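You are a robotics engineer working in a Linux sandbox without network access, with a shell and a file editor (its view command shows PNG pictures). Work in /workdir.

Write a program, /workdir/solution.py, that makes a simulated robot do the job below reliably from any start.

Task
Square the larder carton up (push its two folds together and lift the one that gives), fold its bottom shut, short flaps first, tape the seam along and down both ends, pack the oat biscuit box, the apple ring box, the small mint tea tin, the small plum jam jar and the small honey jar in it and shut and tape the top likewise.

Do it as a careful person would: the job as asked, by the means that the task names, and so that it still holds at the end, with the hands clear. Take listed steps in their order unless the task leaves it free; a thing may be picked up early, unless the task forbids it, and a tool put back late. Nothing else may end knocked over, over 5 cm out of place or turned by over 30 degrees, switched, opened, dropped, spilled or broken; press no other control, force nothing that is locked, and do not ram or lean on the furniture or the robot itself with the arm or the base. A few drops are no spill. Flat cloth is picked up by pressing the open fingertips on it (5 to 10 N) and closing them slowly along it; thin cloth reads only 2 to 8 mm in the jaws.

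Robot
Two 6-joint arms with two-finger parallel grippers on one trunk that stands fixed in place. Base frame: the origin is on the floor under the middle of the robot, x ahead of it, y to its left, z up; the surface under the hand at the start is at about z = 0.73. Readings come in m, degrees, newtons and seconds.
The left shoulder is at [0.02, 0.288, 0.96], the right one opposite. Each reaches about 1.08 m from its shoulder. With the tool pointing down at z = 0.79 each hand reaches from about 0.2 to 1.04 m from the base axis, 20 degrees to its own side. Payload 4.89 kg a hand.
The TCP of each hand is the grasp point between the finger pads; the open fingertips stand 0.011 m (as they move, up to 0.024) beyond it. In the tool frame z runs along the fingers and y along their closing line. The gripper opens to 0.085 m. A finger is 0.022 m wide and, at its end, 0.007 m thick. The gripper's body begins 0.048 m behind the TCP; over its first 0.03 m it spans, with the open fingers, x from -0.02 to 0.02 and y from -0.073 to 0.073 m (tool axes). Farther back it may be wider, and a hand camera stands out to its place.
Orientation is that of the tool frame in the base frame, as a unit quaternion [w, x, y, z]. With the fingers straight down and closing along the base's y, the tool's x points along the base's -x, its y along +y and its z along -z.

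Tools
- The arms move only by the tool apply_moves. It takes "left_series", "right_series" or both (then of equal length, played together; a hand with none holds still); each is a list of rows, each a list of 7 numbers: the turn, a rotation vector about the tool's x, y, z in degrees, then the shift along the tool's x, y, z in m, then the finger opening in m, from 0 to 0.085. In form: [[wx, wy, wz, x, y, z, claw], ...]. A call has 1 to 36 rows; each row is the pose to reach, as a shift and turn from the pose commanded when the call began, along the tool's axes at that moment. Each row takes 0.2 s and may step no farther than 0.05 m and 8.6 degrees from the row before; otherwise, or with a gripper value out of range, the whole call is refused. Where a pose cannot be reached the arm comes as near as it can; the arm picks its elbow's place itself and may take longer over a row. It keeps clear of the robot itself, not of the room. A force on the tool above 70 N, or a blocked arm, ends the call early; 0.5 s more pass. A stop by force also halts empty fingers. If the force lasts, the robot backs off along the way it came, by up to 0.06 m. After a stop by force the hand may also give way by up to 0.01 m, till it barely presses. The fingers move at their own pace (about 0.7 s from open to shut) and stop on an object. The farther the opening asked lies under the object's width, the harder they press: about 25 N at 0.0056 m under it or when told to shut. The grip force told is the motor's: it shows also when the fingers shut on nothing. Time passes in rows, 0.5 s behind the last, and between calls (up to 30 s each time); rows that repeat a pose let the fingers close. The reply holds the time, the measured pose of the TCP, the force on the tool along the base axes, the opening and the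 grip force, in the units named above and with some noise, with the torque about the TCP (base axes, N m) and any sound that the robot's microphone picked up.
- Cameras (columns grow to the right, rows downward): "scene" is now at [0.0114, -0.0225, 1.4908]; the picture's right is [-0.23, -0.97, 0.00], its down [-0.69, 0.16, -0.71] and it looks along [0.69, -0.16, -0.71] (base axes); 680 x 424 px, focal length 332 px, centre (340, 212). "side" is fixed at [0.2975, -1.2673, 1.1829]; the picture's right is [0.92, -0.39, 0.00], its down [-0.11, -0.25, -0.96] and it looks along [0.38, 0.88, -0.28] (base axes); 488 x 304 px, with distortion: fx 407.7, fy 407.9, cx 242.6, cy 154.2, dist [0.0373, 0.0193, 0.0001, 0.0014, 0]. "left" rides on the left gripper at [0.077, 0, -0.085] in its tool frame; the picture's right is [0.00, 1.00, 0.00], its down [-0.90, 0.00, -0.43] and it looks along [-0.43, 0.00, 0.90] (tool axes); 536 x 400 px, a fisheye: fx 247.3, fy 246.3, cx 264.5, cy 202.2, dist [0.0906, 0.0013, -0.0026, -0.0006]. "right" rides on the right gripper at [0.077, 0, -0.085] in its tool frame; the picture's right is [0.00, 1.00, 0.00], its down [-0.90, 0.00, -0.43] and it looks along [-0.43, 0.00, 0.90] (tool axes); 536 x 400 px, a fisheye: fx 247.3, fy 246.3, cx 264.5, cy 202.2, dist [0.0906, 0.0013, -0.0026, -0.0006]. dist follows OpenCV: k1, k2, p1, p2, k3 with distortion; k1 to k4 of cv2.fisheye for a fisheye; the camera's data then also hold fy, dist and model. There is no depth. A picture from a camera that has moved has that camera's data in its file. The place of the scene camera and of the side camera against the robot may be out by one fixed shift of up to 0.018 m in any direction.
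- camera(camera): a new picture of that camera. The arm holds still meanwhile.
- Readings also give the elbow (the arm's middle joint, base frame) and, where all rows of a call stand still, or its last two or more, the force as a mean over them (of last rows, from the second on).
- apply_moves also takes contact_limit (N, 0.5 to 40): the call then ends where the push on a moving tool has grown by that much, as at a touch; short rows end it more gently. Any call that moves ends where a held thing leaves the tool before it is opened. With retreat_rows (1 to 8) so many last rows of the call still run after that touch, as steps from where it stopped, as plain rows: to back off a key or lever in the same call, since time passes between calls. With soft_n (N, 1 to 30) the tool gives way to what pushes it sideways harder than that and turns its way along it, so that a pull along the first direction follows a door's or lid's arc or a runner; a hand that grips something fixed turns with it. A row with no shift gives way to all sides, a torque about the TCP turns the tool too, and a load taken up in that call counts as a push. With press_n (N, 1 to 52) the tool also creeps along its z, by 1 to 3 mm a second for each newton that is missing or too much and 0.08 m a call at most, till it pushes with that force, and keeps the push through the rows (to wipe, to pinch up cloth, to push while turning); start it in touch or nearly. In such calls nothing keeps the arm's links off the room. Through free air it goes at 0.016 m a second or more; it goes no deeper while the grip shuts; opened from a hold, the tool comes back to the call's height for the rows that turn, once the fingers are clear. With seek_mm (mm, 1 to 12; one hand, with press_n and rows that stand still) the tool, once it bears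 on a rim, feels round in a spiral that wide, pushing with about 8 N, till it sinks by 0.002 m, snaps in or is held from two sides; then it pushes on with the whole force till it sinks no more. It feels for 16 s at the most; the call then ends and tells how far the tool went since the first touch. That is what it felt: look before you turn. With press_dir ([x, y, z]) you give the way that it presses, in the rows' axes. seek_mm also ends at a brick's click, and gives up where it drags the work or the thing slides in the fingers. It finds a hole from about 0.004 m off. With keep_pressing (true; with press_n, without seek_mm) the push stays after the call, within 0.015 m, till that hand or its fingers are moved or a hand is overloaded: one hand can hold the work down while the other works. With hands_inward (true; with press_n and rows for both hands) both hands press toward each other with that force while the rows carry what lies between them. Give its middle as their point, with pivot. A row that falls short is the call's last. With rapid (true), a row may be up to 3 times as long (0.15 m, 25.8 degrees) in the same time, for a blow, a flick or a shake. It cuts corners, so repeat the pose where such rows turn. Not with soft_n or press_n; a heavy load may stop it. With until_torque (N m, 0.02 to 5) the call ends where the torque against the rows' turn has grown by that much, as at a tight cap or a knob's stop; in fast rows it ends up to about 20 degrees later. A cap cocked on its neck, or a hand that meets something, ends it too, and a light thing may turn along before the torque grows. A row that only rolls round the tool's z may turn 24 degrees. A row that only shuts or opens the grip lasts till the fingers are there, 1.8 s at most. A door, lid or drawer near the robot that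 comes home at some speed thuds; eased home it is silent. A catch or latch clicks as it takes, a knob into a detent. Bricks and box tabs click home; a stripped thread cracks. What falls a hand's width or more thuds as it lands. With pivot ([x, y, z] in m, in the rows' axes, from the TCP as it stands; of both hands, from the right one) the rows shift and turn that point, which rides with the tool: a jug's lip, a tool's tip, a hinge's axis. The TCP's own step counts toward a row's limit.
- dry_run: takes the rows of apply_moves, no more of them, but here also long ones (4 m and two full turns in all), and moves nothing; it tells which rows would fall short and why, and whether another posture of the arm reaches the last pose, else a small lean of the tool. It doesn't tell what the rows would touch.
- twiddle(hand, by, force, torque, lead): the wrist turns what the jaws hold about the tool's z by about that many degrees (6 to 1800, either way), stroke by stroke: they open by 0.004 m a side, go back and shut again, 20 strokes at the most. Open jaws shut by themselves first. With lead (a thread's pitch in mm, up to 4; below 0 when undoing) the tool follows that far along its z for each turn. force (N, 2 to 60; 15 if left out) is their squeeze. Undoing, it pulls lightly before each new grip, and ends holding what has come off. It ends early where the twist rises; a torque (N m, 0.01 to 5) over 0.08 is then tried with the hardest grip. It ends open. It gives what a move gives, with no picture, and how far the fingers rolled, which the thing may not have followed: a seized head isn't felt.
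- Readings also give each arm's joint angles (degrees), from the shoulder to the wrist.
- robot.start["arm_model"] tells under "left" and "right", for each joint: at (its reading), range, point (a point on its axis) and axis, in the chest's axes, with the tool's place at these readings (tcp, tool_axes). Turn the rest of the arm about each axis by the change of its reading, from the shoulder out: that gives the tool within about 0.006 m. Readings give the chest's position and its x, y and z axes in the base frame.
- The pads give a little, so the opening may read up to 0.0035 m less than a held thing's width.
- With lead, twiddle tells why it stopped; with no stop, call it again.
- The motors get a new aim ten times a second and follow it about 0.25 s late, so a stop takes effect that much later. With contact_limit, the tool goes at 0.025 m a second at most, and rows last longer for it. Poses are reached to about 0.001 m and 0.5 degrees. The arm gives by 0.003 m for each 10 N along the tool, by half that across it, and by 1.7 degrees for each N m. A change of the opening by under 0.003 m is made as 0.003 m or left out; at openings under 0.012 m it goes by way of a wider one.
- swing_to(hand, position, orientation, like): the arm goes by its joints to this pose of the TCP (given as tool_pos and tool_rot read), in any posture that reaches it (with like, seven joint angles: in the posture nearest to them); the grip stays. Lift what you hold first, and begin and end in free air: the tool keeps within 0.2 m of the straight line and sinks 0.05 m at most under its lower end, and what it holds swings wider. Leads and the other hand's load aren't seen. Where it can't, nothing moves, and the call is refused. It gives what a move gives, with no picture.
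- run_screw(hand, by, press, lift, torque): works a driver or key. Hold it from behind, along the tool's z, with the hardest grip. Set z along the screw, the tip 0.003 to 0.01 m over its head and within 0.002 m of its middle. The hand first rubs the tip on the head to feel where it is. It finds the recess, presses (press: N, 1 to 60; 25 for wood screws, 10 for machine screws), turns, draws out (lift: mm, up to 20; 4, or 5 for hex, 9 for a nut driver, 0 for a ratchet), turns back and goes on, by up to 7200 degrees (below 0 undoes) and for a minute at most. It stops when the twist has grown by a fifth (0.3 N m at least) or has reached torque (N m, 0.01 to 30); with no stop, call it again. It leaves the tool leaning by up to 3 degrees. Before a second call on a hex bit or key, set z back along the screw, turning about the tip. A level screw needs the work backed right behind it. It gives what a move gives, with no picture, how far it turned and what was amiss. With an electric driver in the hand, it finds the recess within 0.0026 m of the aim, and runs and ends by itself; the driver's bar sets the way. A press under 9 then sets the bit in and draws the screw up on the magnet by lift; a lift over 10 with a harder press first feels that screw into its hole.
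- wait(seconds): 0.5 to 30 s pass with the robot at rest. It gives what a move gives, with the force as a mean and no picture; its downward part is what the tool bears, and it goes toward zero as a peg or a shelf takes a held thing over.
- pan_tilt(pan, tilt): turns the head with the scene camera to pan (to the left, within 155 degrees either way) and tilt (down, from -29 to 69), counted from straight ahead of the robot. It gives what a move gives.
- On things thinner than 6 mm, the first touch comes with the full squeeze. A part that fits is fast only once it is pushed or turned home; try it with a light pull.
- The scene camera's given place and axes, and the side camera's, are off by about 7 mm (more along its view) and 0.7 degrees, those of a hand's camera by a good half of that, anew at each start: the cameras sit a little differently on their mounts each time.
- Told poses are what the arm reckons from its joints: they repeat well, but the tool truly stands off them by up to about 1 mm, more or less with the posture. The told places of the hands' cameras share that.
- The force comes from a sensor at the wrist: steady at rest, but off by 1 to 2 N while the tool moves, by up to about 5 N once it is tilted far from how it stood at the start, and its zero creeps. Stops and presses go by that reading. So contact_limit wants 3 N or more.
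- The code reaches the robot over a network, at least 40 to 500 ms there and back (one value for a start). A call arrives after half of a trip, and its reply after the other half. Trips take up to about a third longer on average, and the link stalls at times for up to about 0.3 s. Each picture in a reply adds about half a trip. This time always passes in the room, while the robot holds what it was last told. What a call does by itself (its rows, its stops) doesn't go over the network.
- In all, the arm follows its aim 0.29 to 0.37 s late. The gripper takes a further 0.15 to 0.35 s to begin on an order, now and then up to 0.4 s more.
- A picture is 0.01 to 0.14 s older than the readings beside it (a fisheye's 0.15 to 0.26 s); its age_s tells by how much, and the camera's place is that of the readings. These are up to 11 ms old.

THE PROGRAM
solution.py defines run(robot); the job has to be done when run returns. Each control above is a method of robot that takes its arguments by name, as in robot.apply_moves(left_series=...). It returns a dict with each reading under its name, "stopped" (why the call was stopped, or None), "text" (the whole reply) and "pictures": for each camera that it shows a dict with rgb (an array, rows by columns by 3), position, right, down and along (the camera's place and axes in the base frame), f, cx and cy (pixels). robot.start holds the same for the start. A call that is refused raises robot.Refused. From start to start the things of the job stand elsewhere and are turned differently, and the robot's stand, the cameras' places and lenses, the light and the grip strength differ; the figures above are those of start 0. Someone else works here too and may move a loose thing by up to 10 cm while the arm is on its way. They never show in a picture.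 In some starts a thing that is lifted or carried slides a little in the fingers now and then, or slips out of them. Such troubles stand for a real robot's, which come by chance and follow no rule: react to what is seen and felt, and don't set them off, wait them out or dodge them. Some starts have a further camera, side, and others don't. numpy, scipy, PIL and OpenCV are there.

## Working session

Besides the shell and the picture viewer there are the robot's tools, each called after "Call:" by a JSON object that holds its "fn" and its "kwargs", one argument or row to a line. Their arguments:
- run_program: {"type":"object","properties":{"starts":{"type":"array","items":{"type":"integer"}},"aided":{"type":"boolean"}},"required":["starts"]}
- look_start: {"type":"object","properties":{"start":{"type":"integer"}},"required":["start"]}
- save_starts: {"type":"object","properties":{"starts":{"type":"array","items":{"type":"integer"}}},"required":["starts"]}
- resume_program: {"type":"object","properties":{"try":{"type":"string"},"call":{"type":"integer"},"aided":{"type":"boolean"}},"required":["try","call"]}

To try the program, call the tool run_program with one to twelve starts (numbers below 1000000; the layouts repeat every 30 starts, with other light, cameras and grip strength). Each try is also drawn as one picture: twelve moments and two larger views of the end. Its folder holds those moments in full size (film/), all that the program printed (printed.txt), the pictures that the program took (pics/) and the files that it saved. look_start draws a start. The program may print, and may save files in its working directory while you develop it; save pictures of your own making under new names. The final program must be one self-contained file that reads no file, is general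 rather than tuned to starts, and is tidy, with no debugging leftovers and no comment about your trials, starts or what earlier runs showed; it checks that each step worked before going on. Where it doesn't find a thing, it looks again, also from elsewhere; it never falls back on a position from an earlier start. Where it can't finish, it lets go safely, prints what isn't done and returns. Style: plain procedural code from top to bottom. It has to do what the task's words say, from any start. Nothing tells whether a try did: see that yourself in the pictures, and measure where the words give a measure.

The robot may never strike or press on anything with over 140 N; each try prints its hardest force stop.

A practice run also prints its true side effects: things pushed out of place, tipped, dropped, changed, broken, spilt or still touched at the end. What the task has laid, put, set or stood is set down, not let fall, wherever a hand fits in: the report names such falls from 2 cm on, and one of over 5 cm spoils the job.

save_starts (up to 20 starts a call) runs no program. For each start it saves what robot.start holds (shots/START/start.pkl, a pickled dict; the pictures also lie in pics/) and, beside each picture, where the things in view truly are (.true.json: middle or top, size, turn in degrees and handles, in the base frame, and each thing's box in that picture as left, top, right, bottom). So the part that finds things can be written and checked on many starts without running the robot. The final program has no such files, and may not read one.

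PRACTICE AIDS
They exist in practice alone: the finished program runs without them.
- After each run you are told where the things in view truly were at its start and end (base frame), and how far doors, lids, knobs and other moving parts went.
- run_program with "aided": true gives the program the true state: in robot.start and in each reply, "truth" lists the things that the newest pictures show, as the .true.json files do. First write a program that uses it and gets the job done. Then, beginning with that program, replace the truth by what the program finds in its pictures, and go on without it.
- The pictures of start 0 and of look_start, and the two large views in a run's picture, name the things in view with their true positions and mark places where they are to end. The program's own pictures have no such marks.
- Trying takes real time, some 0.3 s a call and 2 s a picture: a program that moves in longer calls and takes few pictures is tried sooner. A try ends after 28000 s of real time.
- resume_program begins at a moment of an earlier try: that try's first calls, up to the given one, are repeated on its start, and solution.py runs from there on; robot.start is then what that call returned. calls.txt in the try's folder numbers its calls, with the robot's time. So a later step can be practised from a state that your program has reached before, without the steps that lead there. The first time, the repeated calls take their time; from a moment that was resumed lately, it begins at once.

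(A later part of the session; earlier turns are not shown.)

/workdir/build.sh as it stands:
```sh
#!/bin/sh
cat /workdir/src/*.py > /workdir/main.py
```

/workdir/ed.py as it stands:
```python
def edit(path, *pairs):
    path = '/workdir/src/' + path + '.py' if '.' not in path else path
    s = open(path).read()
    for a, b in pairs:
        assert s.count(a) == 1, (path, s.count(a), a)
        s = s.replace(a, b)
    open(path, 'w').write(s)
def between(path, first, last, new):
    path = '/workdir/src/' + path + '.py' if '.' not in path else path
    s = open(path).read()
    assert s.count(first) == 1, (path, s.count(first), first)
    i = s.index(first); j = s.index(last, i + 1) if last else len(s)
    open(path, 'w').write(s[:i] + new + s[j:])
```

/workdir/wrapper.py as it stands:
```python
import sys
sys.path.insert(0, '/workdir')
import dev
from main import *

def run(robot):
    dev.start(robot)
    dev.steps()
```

```bash
cd /workdir; python - <<'E'
from ed import edit
edit('e_tape', ("x, lean, bearing = choice", "lean, x, bearing = choice"), ("product((-0.055, -0.075, -0.095), (48, 56, 64), range", "product((48, 56, 64), (-0.055, -0.075, -0.095), range"))
E
./build.sh; OMP_NUM_THREADS=1 python fake.py 7 26; cp wrapper.py solution.py
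```

```text
--- 7 work [  0.88  -0.35 -45.  ] t=1128 cpu=7 5
       square the carton up left knuckle plum 4 touch_down:638
--- 26 work [  0.9  -0.3 -45. ] t=1293 cpu=9 8 min:l(0, 40, 0, 0.02)
```

Call:
{"fn": "run_program", "kwargs": {
  "starts": [19,23,3,11,7,13,14,26,16,0],
  "aided": true
}}

```text
start 19: the program ran to its end; ended at 1589 s after 443 calls; force stops 0; side effects: none; picture: runs/062_start19/film.png
truly, at the start (base frame, m): larder carton middle [0.715, -0.219, 0.732], turned -65.0 degrees; oat biscuit box middle [0.898, 0.099, 0.761], turned -9.0 degrees; larder carton inside top [0.674, -0.238, 0.808], turned -65.0 degrees; apple ring box middle [0.89, 0.192, 0.765], turned -9.0 degrees; small mint tea tin middle [0.795, 0.115, 0.774], turned -9.0 degrees; small plum jam jar middle [0.796, 0.024, 0.771], turned -9.0 degrees; small honey jar middle [0.891, 0.01, 0.771], turned -9.0 degrees; larder carton back bottom flap middle [0.697, -0.392, 0.741], turned to 0.0 degrees (shut 90.0, open 0.0); larder carton right bottom flap middle [0.716, -0.423, 0.734], turned to -0.0 degrees (shut 90.0, open 0.0); larder carton back wall middle [0.778, -0.355, 0.741], turned to 178.0 degrees (shut 90.0, open 0.0); larder carton right wall middle [0.793, -0.387, 0.734], turned to 2.0 degrees (shut 90.0, open 0.0); larder carton front bottom flap middle [0.634, -0.256, 0.732], turned to 0.0 degrees (shut 90.0, open 0.0); larder carton left bottom flap middle [0.623, -0.223, 0.738], turned to 0.0 degrees (shut 90.0, open 0.0); blue tape gun middle [0.757, -0.596, 0.759], turned 1.0 degrees; larder carton back top flap middle [0.859, -0.318, 0.741], turned to 0.0 degrees (shut 90.0, open 0.0); larder carton right top flap middle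 [0.87, -0.351, 0.734], turned to -0.0 degrees (shut 90.0, open 0.0)
truly, at the end (base frame, m): larder carton middle [0.792, -0.215, 0.782], turned -45.0 degrees; oat biscuit box middle [0.682, -0.253, 0.758], turned 135.0 degrees; larder carton inside top [0.738, -0.269, 0.738], turned -45.0 degrees; apple ring box middle [0.758, -0.329, 0.762], turned -45.0 degrees; small mint tea tin middle [0.764, -0.243, 0.767], turned -46.0 degrees; small plum jam jar middle [0.715, -0.193, 0.768], turned 112.0 degrees; small honey jar middle [0.809, -0.297, 0.768], turned -70.0 degrees
truly, parts that move: larder carton back bottom flap turns from 90 (shut) to 0 (open) degrees: 0 at the start, -5.2 to 90.3 on the way, 90 at the end; larder carton right bottom flap turns from 90 (shut) to 0 (open) degrees: -0 at the start, -0 to 112.4 on the way, 89.7 at the end; larder carton back wall turns from 90 (shut) to 0 (open) degrees: 178 at the start, 45 to 178 on the way, 90.3 at the end; larder carton right wall turns from 90 (shut) to 0 (open) degrees: 2 at the start, 2 to 135 on the way, 89.7 at the end; larder carton front bottom flap turns from 90 (shut) to 0 (open) degrees: 0 at the start, 0 to 90.3 on the way, 90 at the end; larder carton left bottom flap turns from 90 (shut) to 0 (open) degrees: 0 at the start, 0 to 129.5 on the way, 89.7 at the end; larder carton back top flap turns from 90 (shut) to 0 (open) degrees: 0 at the start, -4.1 to 90.3 on the way, 90.2 at the end; larder carton right top flap turns from 90 (shut) to 0 (open) degrees: -0 at the start, -0 to 113.4 on the way, 90 at the end
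#23 square the carton up: the carton had to be pushed clear of its neighbours first
#267 pack the mint tea tin: the fingers met something on the way to the mint tea tin
DONE 1588.6

start 23: the program ran to its end; ended at 1645 s after 433 calls; force stops 0; side effects: none; picture: runs/062_start23/film.png
truly, at the start (base frame, m): larder carton middle [0.812, -0.02, 0.732], turned -98.0 degrees; oat biscuit box middle [0.837, 0.271, 0.761], turned -1.0 degrees; larder carton inside top [0.767, -0.014, 0.808], turned -98.0 degrees; apple ring box middle [0.817, 0.362, 0.765], turned -1.0 degrees; small mint tea tin middle [0.733, 0.274, 0.774], turned -1.0 degrees; small plum jam jar middle [0.745, 0.183, 0.771], turned -1.0 degrees; small honey jar middle [0.841, 0.181, 0.771], turned -1.0 degrees; larder carton back bottom flap middle [0.704, -0.156, 0.741], turned to 0.0 degrees (shut 90.0, open 0.0); larder carton right bottom flap middle [0.703, -0.192, 0.734], turned to -0.0 degrees (shut 90.0, open 0.0); larder carton right wall middle [0.787, -0.203, 0.734], turned to 2.0 degrees (shut 90.0, open 0.0); larder carton back wall middle [0.792, -0.168, 0.741], turned to 178.0 degrees (shut 90.0, open 0.0); larder carton right top flap middle [0.871, -0.214, 0.734], turned to -0.0 degrees (shut 90.0, open 0.0); larder carton back top flap middle [0.88, -0.18, 0.741], turned to 0.0 degrees (shut 90.0, open 0.0); larder carton front bottom flap middle [0.723, -0.008, 0.732], turned to 0.0 degrees (shut 90.0, open 0.0); larder carton left bottom flap middle [0.732, 0.026, 0.738], turned to 0.0 degrees (shut 90.0, open 0.0); larder goods board middle [0.795, 0.272, 0.735], turned -1.0 degrees
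truly, at the end (base frame, m): larder carton middle [0.841, -0.081, 0.782], turned -45.0 degrees; oat biscuit box middle [0.733, -0.122, 0.758], turned 134.0 degrees; larder carton inside top [0.787, -0.136, 0.738], turned -45.0 degrees; apple ring box middle [0.797, -0.202, 0.762], turned -43.0 degrees; small mint tea tin middle [0.813, -0.111, 0.767], turned -135.0 degrees; small plum jam jar middle [0.758, -0.069, 0.768], turned 101.0 degrees; small honey jar middle [0.858, -0.161, 0.768], turned -73.0 degrees
truly, parts that move: larder carton back bottom flap turns from 90 (shut) to 0 (open) degrees: 0 at the start, -6.3 to 90.3 on the way, 90 at the end; larder carton right bottom flap turns from 90 (shut) to 0 (open) degrees: -0 at the start, -0 to 114.6 on the way, 89.7 at the end; larder carton right wall turns from 90 (shut) to 0 (open) degrees: 2 at the start, 2 to 135 on the way, 89.4 at the end; larder carton back wall turns from 90 (shut) to 0 (open) degrees: 178 at the start, 45 to 178 on the way, 90.6 at the end; larder carton right top flap turns from 90 (shut) to 0 (open) degrees: -0 at the start, -0 to 111.4 on the way, 90 at the end; larder carton back top flap turns from 90 (shut) to 0 (open) degrees: 0 at the start, -5.3 to 90.3 on the way, 90.2 at the end; larder carton front bottom flap turns from 90 (shut) to 0 (open) degrees: 0 at the start, 0 to 90.3 on the way, 90 at the end; larder carton left bottom flap turns from 90 (shut) to 0 (open) degrees: 0 at the start, 0 to 127.4 on the way, 89.7 at the end
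#28 square the carton up: the carton had to be pushed clear of its neighbours first
DONE 1645.1

start 3: the program ran to its end; ended at 1566 s after 468 calls; force stops 0; side effects: none; picture: runs/062_start3/film.png
truly, at the start (base frame, m): larder carton middle [0.866, -0.16, 0.732], turned -99.0 degrees; oat biscuit box middle [0.899, 0.199, 0.761], turned 124.0 degrees; larder carton inside top [0.822, -0.153, 0.808], turned -99.0 degrees; apple ring box middle [0.836, 0.13, 0.765], turned 124.0 degrees; small mint tea tin middle [0.957, 0.112, 0.774], turned 124.0 degrees; small plum jam jar middle [1.024, 0.174, 0.771], turned 124.0 degrees; small honey jar middle [0.97, 0.254, 0.771], turned 124.0 degrees; larder carton back bottom flap middle [0.754, -0.294, 0.741], turned to 0.0 degrees (shut 90.0, open 0.0); larder carton right bottom flap middle [0.752, -0.329, 0.734], turned to -0.0 degrees (shut 90.0, open 0.0); larder carton front bottom flap middle [0.778, -0.146, 0.732], turned to 0.0 degrees (shut 90.0, open 0.0); larder carton left bottom flap middle [0.787, -0.112, 0.738], turned to 0.0 degrees (shut 90.0, open 0.0); larder goods board middle [0.922, 0.164, 0.735], turned 124.0 degrees
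truly, at the end (base frame, m): larder carton middle [0.881, -0.162, 0.782], turned -45.0 degrees; oat biscuit box middle [0.773, -0.201, 0.758], turned -44.0 degrees; larder carton inside top [0.827, -0.217, 0.738], turned -45.0 degrees; apple ring box middle [0.839, -0.279, 0.762], turned 133.0 degrees; small mint tea tin middle [0.851, -0.191, 0.767], turned -45.0 degrees; small plum jam jar middle [0.803, -0.149, 0.768], turned -101.0 degrees; small honey jar middle [0.9, -0.237, 0.768], turned 49.0 degrees
truly, parts that move: larder carton back bottom flap turns from 90 (shut) to 0 (open) degrees: 0 at the start, -6.1 to 90.3 on the way, 90 at the end; larder carton right bottom flap turns from 90 (shut) to 0 (open) degrees: -0 at the start, -0 to 127.5 on the way, 89.7 at the end; larder carton front bottom flap turns from 90 (shut) to 0 (open) degrees: 0 at the start, -0.2 to 90.3 on the way, 90 at the end; larder carton left bottom flap turns from 90 (shut) to 0 (open) degrees: 0 at the start, 0 to 113.3 on the way, 89.7 at the end; larder carton back wall turns from 90 (shut) to 0 (open) degrees: 178 at the start, 45 to 178 on the way, 90.6 at the end; larder carton back top flap turns from 90 (shut) to 0 (open) degrees: 0 at the start, -5.1 to 90.3 on the way, 90.2 at the end; larder carton left wall turns from 90 (shut) to 0 (open) degrees: 2 at the start, 2 to 135 on the way, 89.4 at the end; larder carton front top flap turns from 90 (shut) to 0 (open) degrees: 0 at the start, 0 to 90.3 on the way, 90.3 at the end
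#230 pack the apple ring box: it slipped out of the fingers
#299 pack the plum jam jar: it slipped out of the fingers
DONE 1566.1

start 11: the program ran to its end; ended at 1298 s after 367 calls; force stops 0; side effects: none; picture: runs/062_start11/film.png
truly, at the start (base frame, m): larder carton middle [0.787, -0.259, 0.732], turned -96.0 degrees; oat biscuit box middle [0.791, -0.007, 0.761], turned -116.0 degrees; larder carton inside top [0.742, -0.254, 0.808], turned -96.0 degrees; apple ring box middle [0.882, -0.027, 0.765], turned -116.0 degrees; small mint tea tin middle [0.837, 0.087, 0.774], turned -116.0 degrees; small plum jam jar middle [0.751, 0.114, 0.771], turned -116.0 degrees; small honey jar middle [0.708, 0.028, 0.771], turned -116.0 degrees; larder carton back bottom flap middle [0.682, -0.398, 0.741], turned to 0.0 degrees (shut 90.0, open 0.0); larder carton right bottom flap middle [0.682, -0.434, 0.734], turned to -0.0 degrees (shut 90.0, open 0.0); larder carton back wall middle [0.77, -0.408, 0.741], turned to 178.0 degrees (shut 90.0, open 0.0); larder carton back top flap middle [0.859, -0.418, 0.741], turned to 0.0 degrees (shut 90.0, open 0.0); larder carton front bottom flap middle [0.698, -0.249, 0.732], turned to 0.0 degrees (shut 90.0, open 0.0); larder carton left bottom flap middle [0.706, -0.215, 0.738], turned to 0.0 degrees (shut 90.0, open 0.0); blue tape gun middle [0.756, -0.663, 0.759], turned -6.0 degrees; larder carton left wall middle [0.791, -0.224, 0.738], turned to 2.0 degrees (shut 90.0, open 0.0); larder goods board middle [0.81, 0.031, 0.735], turned -116.0 degrees
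truly, at the end (base frame, m): larder carton middle [0.784, -0.195, 0.782], turned -45.0 degrees; oat biscuit box middle [0.676, -0.236, 0.758], turned 135.0 degrees; larder carton inside top [0.73, -0.25, 0.738], turned -45.0 degrees; apple ring box middle [0.742, -0.312, 0.762], turned 133.0 degrees; small mint tea tin middle [0.758, -0.225, 0.767], turned 135.0 degrees; small plum jam jar middle [0.709, -0.178, 0.768], turned -10.0 degrees; small honey jar middle [0.797, -0.276, 0.768], turned 166.0 degrees
truly, parts that move: larder carton back bottom flap turns from 90 (shut) to 0 (open) degrees: 0 at the start, -7.5 to 90.3 on the way, 90 at the end; larder carton right bottom flap turns from 90 (shut) to 0 (open) degrees: -0 at the start, -0 to 116.3 on the way, 89.7 at the end; larder carton back wall turns from 90 (shut) to 0 (open) degrees: 178 at the start, 45 to 178 on the way, 90.5 at the end; larder carton back top flap turns from 90 (shut) to 0 (open) degrees: 0 at the start, -5.7 to 90.3 on the way, 90.2 at the end; larder carton front bottom flap turns from 90 (shut) to 0 (open) degrees: 0 at the start, 0 to 90.3 on the way, 90 at the end; larder carton left bottom flap turns from 90 (shut) to 0 (open) degrees: 0 at the start, 0 to 125.1 on the way, 89.7 at the end; larder carton left wall turns from 90 (shut) to 0 (open) degrees: 2 at the start, 2 to 135 on the way, 89.5 at the end; larder carton front top flap turns from 90 (shut) to 0 (open) degrees: 0 at the start, 0 to 90.3 on the way, 90.3 at the end
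DONE 1297.9

start 7: the program ran to its end; ended at 631 s after 192 calls; force stops 0; side effects: none; picture: runs/062_start7/film.png
truly, at the start (base frame, m): larder carton middle [0.863, -0.306, 0.732], turned -95.0 degrees; oat biscuit box middle [0.87, 0.003, 0.761], turned 1.0 degrees; larder carton inside top [0.818, -0.302, 0.808], turned -95.0 degrees; apple ring box middle [0.847, 0.093, 0.765], turned 1.0 degrees; small mint tea tin middle [0.766, 0.002, 0.774], turned 1.0 degrees; small plum jam jar middle [0.781, -0.087, 0.771], turned 1.0 degrees; small honey jar middle [0.877, -0.086, 0.771], turned 1.0 degrees; larder carton back bottom flap middle [0.76, -0.447, 0.741], turned to 0.0 degrees (shut 90.0, open 0.0); larder carton right bottom flap middle [0.761, -0.482, 0.734], turned to -0.0 degrees (shut 90.0, open 0.0); larder goods board middle [0.828, 0.003, 0.735], turned 1.0 degrees; larder carton back wall middle [0.849, -0.455, 0.741], turned to 178.0 degrees (shut 90.0, open 0.0); larder carton front bottom flap middle [0.774, -0.297, 0.732], turned to 0.0 degrees (shut 90.0, open 0.0); larder carton left bottom flap middle [0.782, -0.263, 0.738], turned to 0.0 degrees (shut 90.0, open 0.0); larder carton left wall middle [0.866, -0.271, 0.738], turned to 2.0 degrees (shut 90.0, open 0.0); larder carton back top flap middle [0.937, -0.463, 0.741], turned to 0.0 degrees (shut 90.0, open 0.0)
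truly, at the end (base frame, m): larder carton middle [0.957, -0.285, 0.856], turned 136.0 degrees; oat biscuit box middle [0.87, 0.003, 0.761], turned 1.0 degrees; larder carton inside top [0.903, -0.34, 0.901], turned 136.0 degrees; apple ring box middle [0.847, 0.093, 0.765], turned 1.0 degrees; small mint tea tin middle [0.766, 0.002, 0.774], turned 1.0 degrees; small plum jam jar middle [0.781, -0.087, 0.771], turned 1.0 degrees; small honey jar middle [0.877, -0.086, 0.771], turned 1.0 degrees
truly, parts that move: larder carton back bottom flap turns from 90 (shut) to 0 (open) degrees: 0 at the start, -5.6 to 90.3 on the way, 90.2 at the end; larder carton right bottom flap turns from 90 (shut) to 0 (open) degrees: -0 at the start, -0 to 105.5 on the way, 90 at the end; larder carton back wall turns from 90 (shut) to 0 (open) degrees: 178 at the start, 45 to 178 on the way, 90.6 at the end; larder carton front bottom flap turns from 90 (shut) to 0 (open) degrees: 0 at the start, -1.5 to 90.3 on the way, 90.3 at the end; larder carton left bottom flap turns from 90 (shut) to 0 (open) degrees: 0 at the start, 0 to 116.6 on the way, 90 at the end; larder carton left wall turns from 90 (shut) to 0 (open) degrees: 2 at the start, 2 to 135 on the way, 89.4 at the end; larder carton back top flap turns from 90 (shut) to 0 (open) degrees: 0 at the start, -1.8 to 1.9 on the way, 0.8 at the end; larder carton front top flap turns from 90 (shut) to 0 (open) degrees: 0 at the start, 0 to 4.7 on the way, 1.8 at the end
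#83 fold the bottom shut: edge of a long flap: the push is -0 N
#166 tip the carton over: the right hand cannot reach
#174 tip the carton over: the right hand cannot reach
#180 tip the carton over: the right hand cannot reach
#188 tip the carton over: the right hand cannot reach
GAVE UP tip the carton over

start 13: the program ran to its end; ended at 1369 s after 396 calls; force stops 0; side effects: lp jam was dropped, not set down; small plum jam jar was let fall 16 cm into its place; picture: runs/062_start13/film.png
truly, at the start (base frame, m): larder carton middle [0.758, -0.179, 0.732], turned -99.0 degrees; oat biscuit box middle [0.738, 0.123, 0.761], turned -168.0 degrees; larder carton inside top [0.714, -0.172, 0.808], turned -99.0 degrees; apple ring box middle [0.779, 0.04, 0.765], turned -168.0 degrees; small mint tea tin middle [0.84, 0.145, 0.774], turned -168.0 degrees; small plum jam jar middle [0.807, 0.23, 0.771], turned -168.0 degrees; small honey jar middle [0.713, 0.21, 0.771], turned -168.0 degrees; larder carton back bottom flap middle [0.647, -0.313, 0.741], turned to 0.0 degrees (shut 90.0, open 0.0); larder carton front bottom flap middle [0.67, -0.165, 0.732], turned to 0.0 degrees (shut 90.0, open 0.0); larder carton left bottom flap middle [0.679, -0.131, 0.738], turned to 0.0 degrees (shut 90.0, open 0.0); larder carton right bottom flap middle [0.645, -0.349, 0.734], turned to -0.0 degrees (shut 90.0, open 0.0); larder carton back wall middle [0.735, -0.327, 0.741], turned to 178.0 degrees (shut 90.0, open 0.0); larder carton left wall middle [0.763, -0.144, 0.738], turned to 2.0 degrees (shut 90.0, open 0.0); larder goods board middle [0.779, 0.132, 0.735], turned -168.0 degrees; larder carton back top flap middle [0.822, -0.34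, 0.741], turned to 0.0 degrees (shut 90.0, open 0.0); larder carton front top flap middle [0.845, -0.192, 0.732], turned to 0.0 degrees (shut 90.0, open 0.0)
truly, at the end (base frame, m): larder carton middle [0.792, -0.132, 0.782], turned -45.0 degrees; oat biscuit box middle [0.686, -0.173, 0.758], turned -46.0 degrees; larder carton inside top [0.738, -0.187, 0.738], turned -45.0 degrees; apple ring box middle [0.754, -0.248, 0.762], turned 135.0 degrees; small mint tea tin middle [0.764, -0.159, 0.768], turned 135.0 degrees; small plum jam jar middle [0.808, 0.143, 0.766], turned -39.0 degrees; small honey jar middle [0.714, 0.21, 0.771], turned -169.0 degrees
truly, parts that move: larder carton back bottom flap turns from 90 (shut) to 0 (open) degrees: 0 at the start, -6.1 to 90.3 on the way, 90.1 at the end; larder carton front bottom flap turns from 90 (shut) to 0 (open) degrees: 0 at the start, 0 to 90.3 on the way, 90.1 at the end; larder carton left bottom flap turns from 90 (shut) to 0 (open) degrees: 0 at the start, 0 to 125.6 on the way, 89.8 at the end; larder carton right bottom flap turns from 90 (shut) to 0 (open) degrees: -0 at the start, -0 to 116.3 on the way, 89.8 at the end; larder carton back wall turns from 90 (shut) to 0 (open) degrees: 178 at the start, 45 to 178 on the way, 90.2 at the end; larder carton left wall turns from 90 (shut) to 0 (open) degrees: 2 at the start, 2 to 135 on the way, 89.8 at the end; larder carton back top flap turns from 90 (shut) to 0 (open) degrees: 0 at the start, -6.1 to 1.4 on the way, 0.1 at the end; larder carton front top flap turns from 90 (shut) to 0 (open) degrees: 0 at the start, 0 to 5.6 on the way, 0.9 at the end
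#102 tape the bottom: it slipped out of the fingers
#274 pack the plum jam jar: it slipped out of the fingers
#319 pack the plum jam jar: the plum jam jar is not to be seen
#356 pack the plum jam jar: the plum jam jar is not to be seen
#391 pack the plum jam jar: the plum jam jar is not to be seen
GAVE UP pack the plum jam jar

start 14: the program ran to its end; ended at 1390 s after 379 calls; force stops 0; side effects: none; picture: runs/062_start14/film.png
truly, at the start (base frame, m): oat biscuit box middle [0.877, -0.007, 0.761], turned -123.0 degrees; larder carton inside top [0.778, -0.259, 0.808], turned -92.0 degrees; apple ring box middle [0.964, -0.038, 0.765], turned -123.0 degrees; small mint tea tin middle [0.934, 0.08, 0.774], turned -123.0 degrees; small plum jam jar middle [0.851, 0.117, 0.771], turned -123.0 degrees; small honey jar middle [0.799, 0.037, 0.771], turned -123.0 degrees; larder carton back bottom flap middle [0.727, -0.407, 0.741], turned to 0.0 degrees (shut 90.0, open 0.0); larder carton right bottom flap middle [0.729, -0.442, 0.734], turned to -0.0 degrees (shut 90.0, open 0.0); larder carton front bottom flap middle [0.734, -0.257, 0.732], turned to 0.0 degrees (shut 90.0, open 0.0); larder carton left bottom flap middle [0.739, -0.222, 0.738], turned to 0.0 degrees (shut 90.0, open 0.0); larder carton back wall middle [0.816, -0.411, 0.741], turned to 178.0 degrees (shut 90.0, open 0.0); larder carton right wall middle [0.814, -0.446, 0.734], turned to 2.0 degrees (shut 90.0, open 0.0); larder carton left wall middle [0.824, -0.226, 0.738], turned to 2.0 degrees (shut 90.0, open 0.0); larder goods board middle [0.9, 0.028, 0.735], turned -123.0 degrees
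truly, at the end (base frame, m): larder carton middle [0.843, -0.234, 0.782], turned -45.0 degrees; oat biscuit box middle [0.737, -0.277, 0.758], turned -45.0 degrees; larder carton inside top [0.789, -0.289, 0.738], turned -45.0 degrees; apple ring box middle [0.801, -0.354, 0.762], turned 136.0 degrees; small mint tea tin middle [0.816, -0.264, 0.767], turned -135.0 degrees; small plum jam jar middle [0.766, -0.219, 0.768], turned -16.0 degrees; small honey jar middle [0.861, -0.31, 0.768], turned 164.0 degrees
truly, parts that move: larder carton back bottom flap turns from 90 (shut) to 0 (open) degrees: 0 at the start, -6.8 to 90.3 on the way, 90 at the end; larder carton right bottom flap turns from 90 (shut) to 0 (open) degrees: -0 at the start, -0 to 115.8 on the way, 89.7 at the end; larder carton front bottom flap turns from 90 (shut) to 0 (open) degrees: 0 at the start, 0 to 90.3 on the way, 90 at the end; larder carton left bottom flap turns from 90 (shut) to 0 (open) degrees: 0 at the start, 0 to 126.2 on the way, 89.7 at the end; larder carton back wall turns from 90 (shut) to 0 (open) degrees: 178 at the start, 45.1 to 178 on the way, 90.2 at the end; larder carton right wall turns from 90 (shut) to 0 (open) degrees: 2 at the start, 2 to 134.9 on the way, 89.8 at the end; larder carton left wall turns from 90 (shut) to 0 (open) degrees: 2 at the start, 2 to 134.9 on the way, 89.8 at the end; larder carton back top flap turns from 90 (shut) to 0 (open) degrees: 0 at the start, -5.9 to 90.3 on the way, 90.2 at the end
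DONE 1389.6

start 26: the program ran to its end; ended at 1026 s after 282 calls; force stops 0; side effects: lp tea was dropped, not set down; small mint tea tin was let fall 14 cm into its place; picture: runs/062_start26/film.png
truly, at the start (base frame, m): larder carton middle [0.858, -0.316, 0.732], turned -89.0 degrees; oat biscuit box middle [0.916, 0.046, 0.761], turned -178.0 degrees; larder carton inside top [0.813, -0.317, 0.808], turned -89.0 degrees; apple ring box middle [0.941, -0.043, 0.765], turned -178.0 degrees; small mint tea tin middle [1.019, 0.05, 0.774], turned -178.0 degrees; small plum jam jar middle [1.002, 0.139, 0.771], turned -178.0 degrees; small honey jar middle [0.906, 0.135, 0.771], turned -178.0 degrees; larder carton back bottom flap middle [0.77, -0.467, 0.741], turned to 0.0 degrees (shut 90.0, open 0.0); larder carton right bottom flap middle [0.775, -0.502, 0.734], turned to -0.0 degrees (shut 90.0, open 0.0); larder carton front bottom flap middle [0.769, -0.317, 0.732], turned to 0.0 degrees (shut 90.0, open 0.0); larder carton back wall middle [0.859, -0.466, 0.741], turned to 178.0 degrees (shut 90.0, open 0.0); larder carton right wall middle [0.86, -0.501, 0.734], turned to 2.0 degrees (shut 90.0, open 0.0); larder carton left bottom flap middle [0.772, -0.282, 0.738], turned to 0.0 degrees (shut 90.0, open 0.0); larder carton left wall middle [0.857, -0.281, 0.738], turned to 2.0 degrees (shut 90.0, open 0.0); larder carton back top flap middle [0.948, -0.465, 0.741], turned to 0.0 degrees (shut 90.0, open 0.0); larder carton right top flap middle [0.945, -0.5, 0.734], turned to -0.0 degrees (shut 90.0, open 0.0)
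truly, at the end (base frame, m): larder carton middle [0.925, -0.225, 0.782], turned -45.0 degrees; oat biscuit box middle [0.818, -0.268, 0.758], turned -45.0 degrees; larder carton inside top [0.871, -0.279, 0.738], turned -45.0 degrees; apple ring box middle [0.885, -0.337, 0.762], turned 135.0 degrees; small mint tea tin middle [1.11, 0.092, 0.755], turned -166.0 degrees; small plum jam jar middle [0.799, 0.141, 0.761], turned -178.0 degrees; small honey jar middle [0.906, 0.135, 0.771], turned -178.0 degrees
truly, parts that move: larder carton back bottom flap turns from 90 (shut) to 0 (open) degrees: 0 at the start, -7.7 to 90.3 on the way, 90.1 at the end; larder carton right bottom flap turns from 90 (shut) to 0 (open) degrees: -0 at the start, -0 to 114.1 on the way, 89.8 at the end; larder carton front bottom flap turns from 90 (shut) to 0 (open) degrees: 0 at the start, -0.8 to 90.3 on the way, 90.2 at the end; larder carton back wall turns from 90 (shut) to 0 (open) degrees: 178 at the start, 45 to 178 on the way, 90.2 at the end; larder carton right wall turns from 90 (shut) to 0 (open) degrees: 2 at the start, 2 to 135 on the way, 89.8 at the end; larder carton left bottom flap turns from 90 (shut) to 0 (open) degrees: 0 at the start, 0 to 119.7 on the way, 89.8 at the end; larder carton left wall turns from 90 (shut) to 0 (open) degrees: 2 at the start, 2 to 135 on the way, 89.8 at the end; larder carton back top flap turns from 90 (shut) to 0 (open) degrees: 0 at the start, -7.9 to 1 on the way, 0 at the end
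#232 pack the mint tea tin: it slipped out of the fingers
#261 pack the mint tea tin: the mint tea tin cannot be gripped
#270 pack the mint tea tin: the mint tea tin cannot be gripped
#279 pack the mint tea tin: the mint tea tin cannot be gripped
GAVE UP pack the mint tea tin

start 16: the program ran to its end; ended at 1359 s after 398 calls; force stops 0; side effects: none; picture: runs/062_start16/film.png
truly, at the start (base frame, m): larder carton middle [0.79, -0.135, 0.732], turned -90.0 degrees; oat biscuit box middle [0.812, 0.143, 0.761], turned -16.0 degrees; larder carton inside top [0.745, -0.135, 0.808], turned -90.0 degrees; apple ring box middle [0.817, 0.236, 0.765], turned -16.0 degrees; small mint tea tin middle [0.713, 0.172, 0.774], turned -16.0 degrees; small plum jam jar middle [0.701, 0.082, 0.771], turned -16.0 degrees; small honey jar middle [0.793, 0.055, 0.771], turned -16.0 degrees; larder goods board middle [0.772, 0.155, 0.735], turned -16.0 degrees; larder carton back bottom flap middle [0.701, -0.285, 0.741], turned to 0.0 degrees (shut 90.0, open 0.0); larder carton right bottom flap middle [0.705, -0.32, 0.734], turned to -0.0 degrees (shut 90.0, open 0.0); larder carton left bottom flap middle [0.705, -0.1, 0.738], turned to 0.0 degrees (shut 90.0, open 0.0); larder carton front bottom flap middle [0.701, -0.135, 0.732], turned to 0.0 degrees (shut 90.0, open 0.0); larder carton left wall middle [0.79, -0.1, 0.738], turned to 2.0 degrees (shut 90.0, open 0.0)
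truly, at the end (base frame, m): larder carton middle [0.842, -0.173, 0.782], turned -45.0 degrees; oat biscuit box middle [0.736, -0.215, 0.758], turned 135.0 degrees; larder carton inside top [0.788, -0.227, 0.738], turned -45.0 degrees; apple ring box middle [0.799, -0.291, 0.762], turned -46.0 degrees; small mint tea tin middle [0.815, -0.203, 0.767], turned -45.0 degrees; small plum jam jar middle [0.771, -0.158, 0.768], turned 83.0 degrees; small honey jar middle [0.856, -0.254, 0.768], turned -94.0 degrees
truly, parts that move: larder carton back bottom flap turns from 90 (shut) to 0 (open) degrees: 0 at the start, -7.4 to 90.3 on the way, 90 at the end; larder carton right bottom flap turns from 90 (shut) to 0 (open) degrees: -0 at the start, -0 to 121.9 on the way, 89.7 at the end; larder carton left bottom flap turns from 90 (shut) to 0 (open) degrees: 0 at the start, 0 to 117.4 on the way, 89.7 at the end; larder carton front bottom flap turns from 90 (shut) to 0 (open) degrees: 0 at the start, 0 to 90.3 on the way, 90 at the end; larder carton left wall turns from 90 (shut) to 0 (open) degrees: 2 at the start, 2 to 135 on the way, 88.9 at the end; larder carton back wall turns from 90 (shut) to 0 (open) degrees: 178 at the start, 45 to 178 on the way, 91.1 at the end; larder carton front top flap turns from 90 (shut) to 0 (open) degrees: 0 at the start, 0 to 90.3 on the way, 90.3 at the end; larder carton left top flap turns from 90 (shut) to 0 (open) degrees: 0 at the start, 0 to 112 on the way, 90 at the end
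#28 square the carton up: the carton had to be pushed clear of its neighbours first
DONE 1358.7

start 0: the program ran to its end; ended at 1363 s after 381 calls; force stops 0; side effects: none; picture: runs/062_start0/film.png
truly, at the start (base frame, m): larder carton middle [0.722, -0.264, 0.732], turned -80.0 degrees; oat biscuit box middle [0.826, 0.016, 0.761], turned -95.0 degrees; larder carton inside top [0.678, -0.272, 0.808], turned -80.0 degrees; apple ring box middle [0.918, 0.03, 0.765], turned -95.0 degrees; small mint tea tin middle [0.835, 0.12, 0.774], turned -95.0 degrees; small plum jam jar middle [0.744, 0.114, 0.771], turned -95.0 degrees; small honey jar middle [0.736, 0.018, 0.771], turned -95.0 degrees; larder carton back bottom flap middle [0.661, -0.427, 0.741], turned to 0.0 degrees (shut 90.0, open 0.0); larder carton back wall middle [0.748, -0.411, 0.741], turned to 178.0 degrees (shut 90.0, open 0.0); larder carton right bottom flap middle [0.671, -0.461, 0.734], turned to -0.0 degrees (shut 90.0, open 0.0); larder carton front bottom flap middle [0.635, -0.279, 0.732], turned to 0.0 degrees (shut 90.0, open 0.0); larder carton left bottom flap middle [0.632, -0.244, 0.738], turned to 0.0 degrees (shut 90.0, open 0.0); larder carton right wall middle [0.755, -0.446, 0.734], turned to 2.0 degrees (shut 90.0, open 0.0); larder carton left wall middle [0.716, -0.229, 0.738], turned to 2.0 degrees (shut 90.0, open 0.0); larder carton back top flap middle [0.836, -0.396, 0.741], turned to 0.0 degrees (shut 90.0, open 0.0); larder carton right top flap middle [0.838, -0.431, 0.734], turned to -0.0 degrees (shut 90.0, open 0.0)
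truly, at the end (base frame, m): larder carton middle [0.793, -0.224, 0.782], turned -45.0 degrees; oat biscuit box middle [0.683, -0.265, 0.758], turned -45.0 degrees; larder carton inside top [0.738, -0.279, 0.738], turned -45.0 degrees; apple ring box middle [0.751, -0.341, 0.762], turned -46.0 degrees; small mint tea tin middle [0.764, -0.253, 0.767], turned -135.0 degrees; small plum jam jar middle [0.715, -0.209, 0.768], turned 12.0 degrees; small honey jar middle [0.805, -0.302, 0.768], turned -167.0 degrees
truly, parts that move: larder carton back bottom flap turns from 90 (shut) to 0 (open) degrees: 0 at the start, -6.3 to 90.3 on the way, 90 at the end; larder carton back wall turns from 90 (shut) to 0 (open) degrees: 178 at the start, 45 to 178 on the way, 90.7 at the end; larder carton right bottom flap turns from 90 (shut) to 0 (open) degrees: -0 at the start, -0 to 113.4 on the way, 89.7 at the end; larder carton front bottom flap turns from 90 (shut) to 0 (open) degrees: 0 at the start, 0 to 90.3 on the way, 90 at the end; larder carton left bottom flap turns from 90 (shut) to 0 (open) degrees: 0 at the start, 0 to 129.3 on the way, 89.7 at the end; larder carton right wall turns from 90 (shut) to 0 (open) degrees: 2 at the start, 2 to 135 on the way, 89.3 at the end; larder carton left wall turns from 90 (shut) to 0 (open) degrees: 2 at the start, 2 to 135 on the way, 89.3 at the end; larder carton back top flap turns from 90 (shut) to 0 (open) degrees: 0 at the start, -4.4 to 90.3 on the way, 90.2 at the end
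DONE 1363.3
```

```bash
cd /workdir; ls; wc -l src/*.py; cat wrapper.py; cat build.sh; cat strip.py
```

```text
__pycache__
build.sh
cam.py
coarse.pkl
data.py
dev.py
ed.py
exp_edge.py
exp_lay.py
exp_long.py
exp_looks.py
exp_square.py
exp_stand.py
exp_tape1.py
fake.py
fakeall.sh
final.py
g1.py
g10.py
g11.py
g2.py
g3.py
g4.py
g5.py
g6.py
g7.py
g8.py
g9.py
lay.py
leaf.pkl
lib.py
main.py
ov.py
pics
rec.py
rolls.py
runs
sheet.py
shots
show.py
solution.py
src
src_057
start0
strip.py
t_close.py
t_col.py
t_false.py
t_fit.py
t_goods.py
t_laid.py
t_lay.py
t_leaf.py
t_left.py
t_table.py
tru.py
vis.py
walls.py
work.pkl
wrapper.py
  264 src/a_base.py
  246 src/b_sight.py
  102 src/c_find.py
  278 src/d_carton.py
  289 src/e_tape.py
  194 src/f_pack.py
   96 src/g_run.py
 1469 total
import sys
sys.path.insert(0, '/workdir')
import dev
from main import *

def run(robot):
    dev.start(robot)
    dev.steps()
#!/bin/sh
cat /workdir/src/*.py > /workdir/main.py
"""main.py without the development hooks -> final.py"""
import re
s = open('/workdir/main.py').read()
s = s[:s.index('\n\ndef note(')]
s = re.sub(r'(?m)^ *(note|checkpoint)\(.*\n', '', s)
open('/workdir/final.py', 'w').write(s)
compile(s, 'final.py', 'exec')
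```

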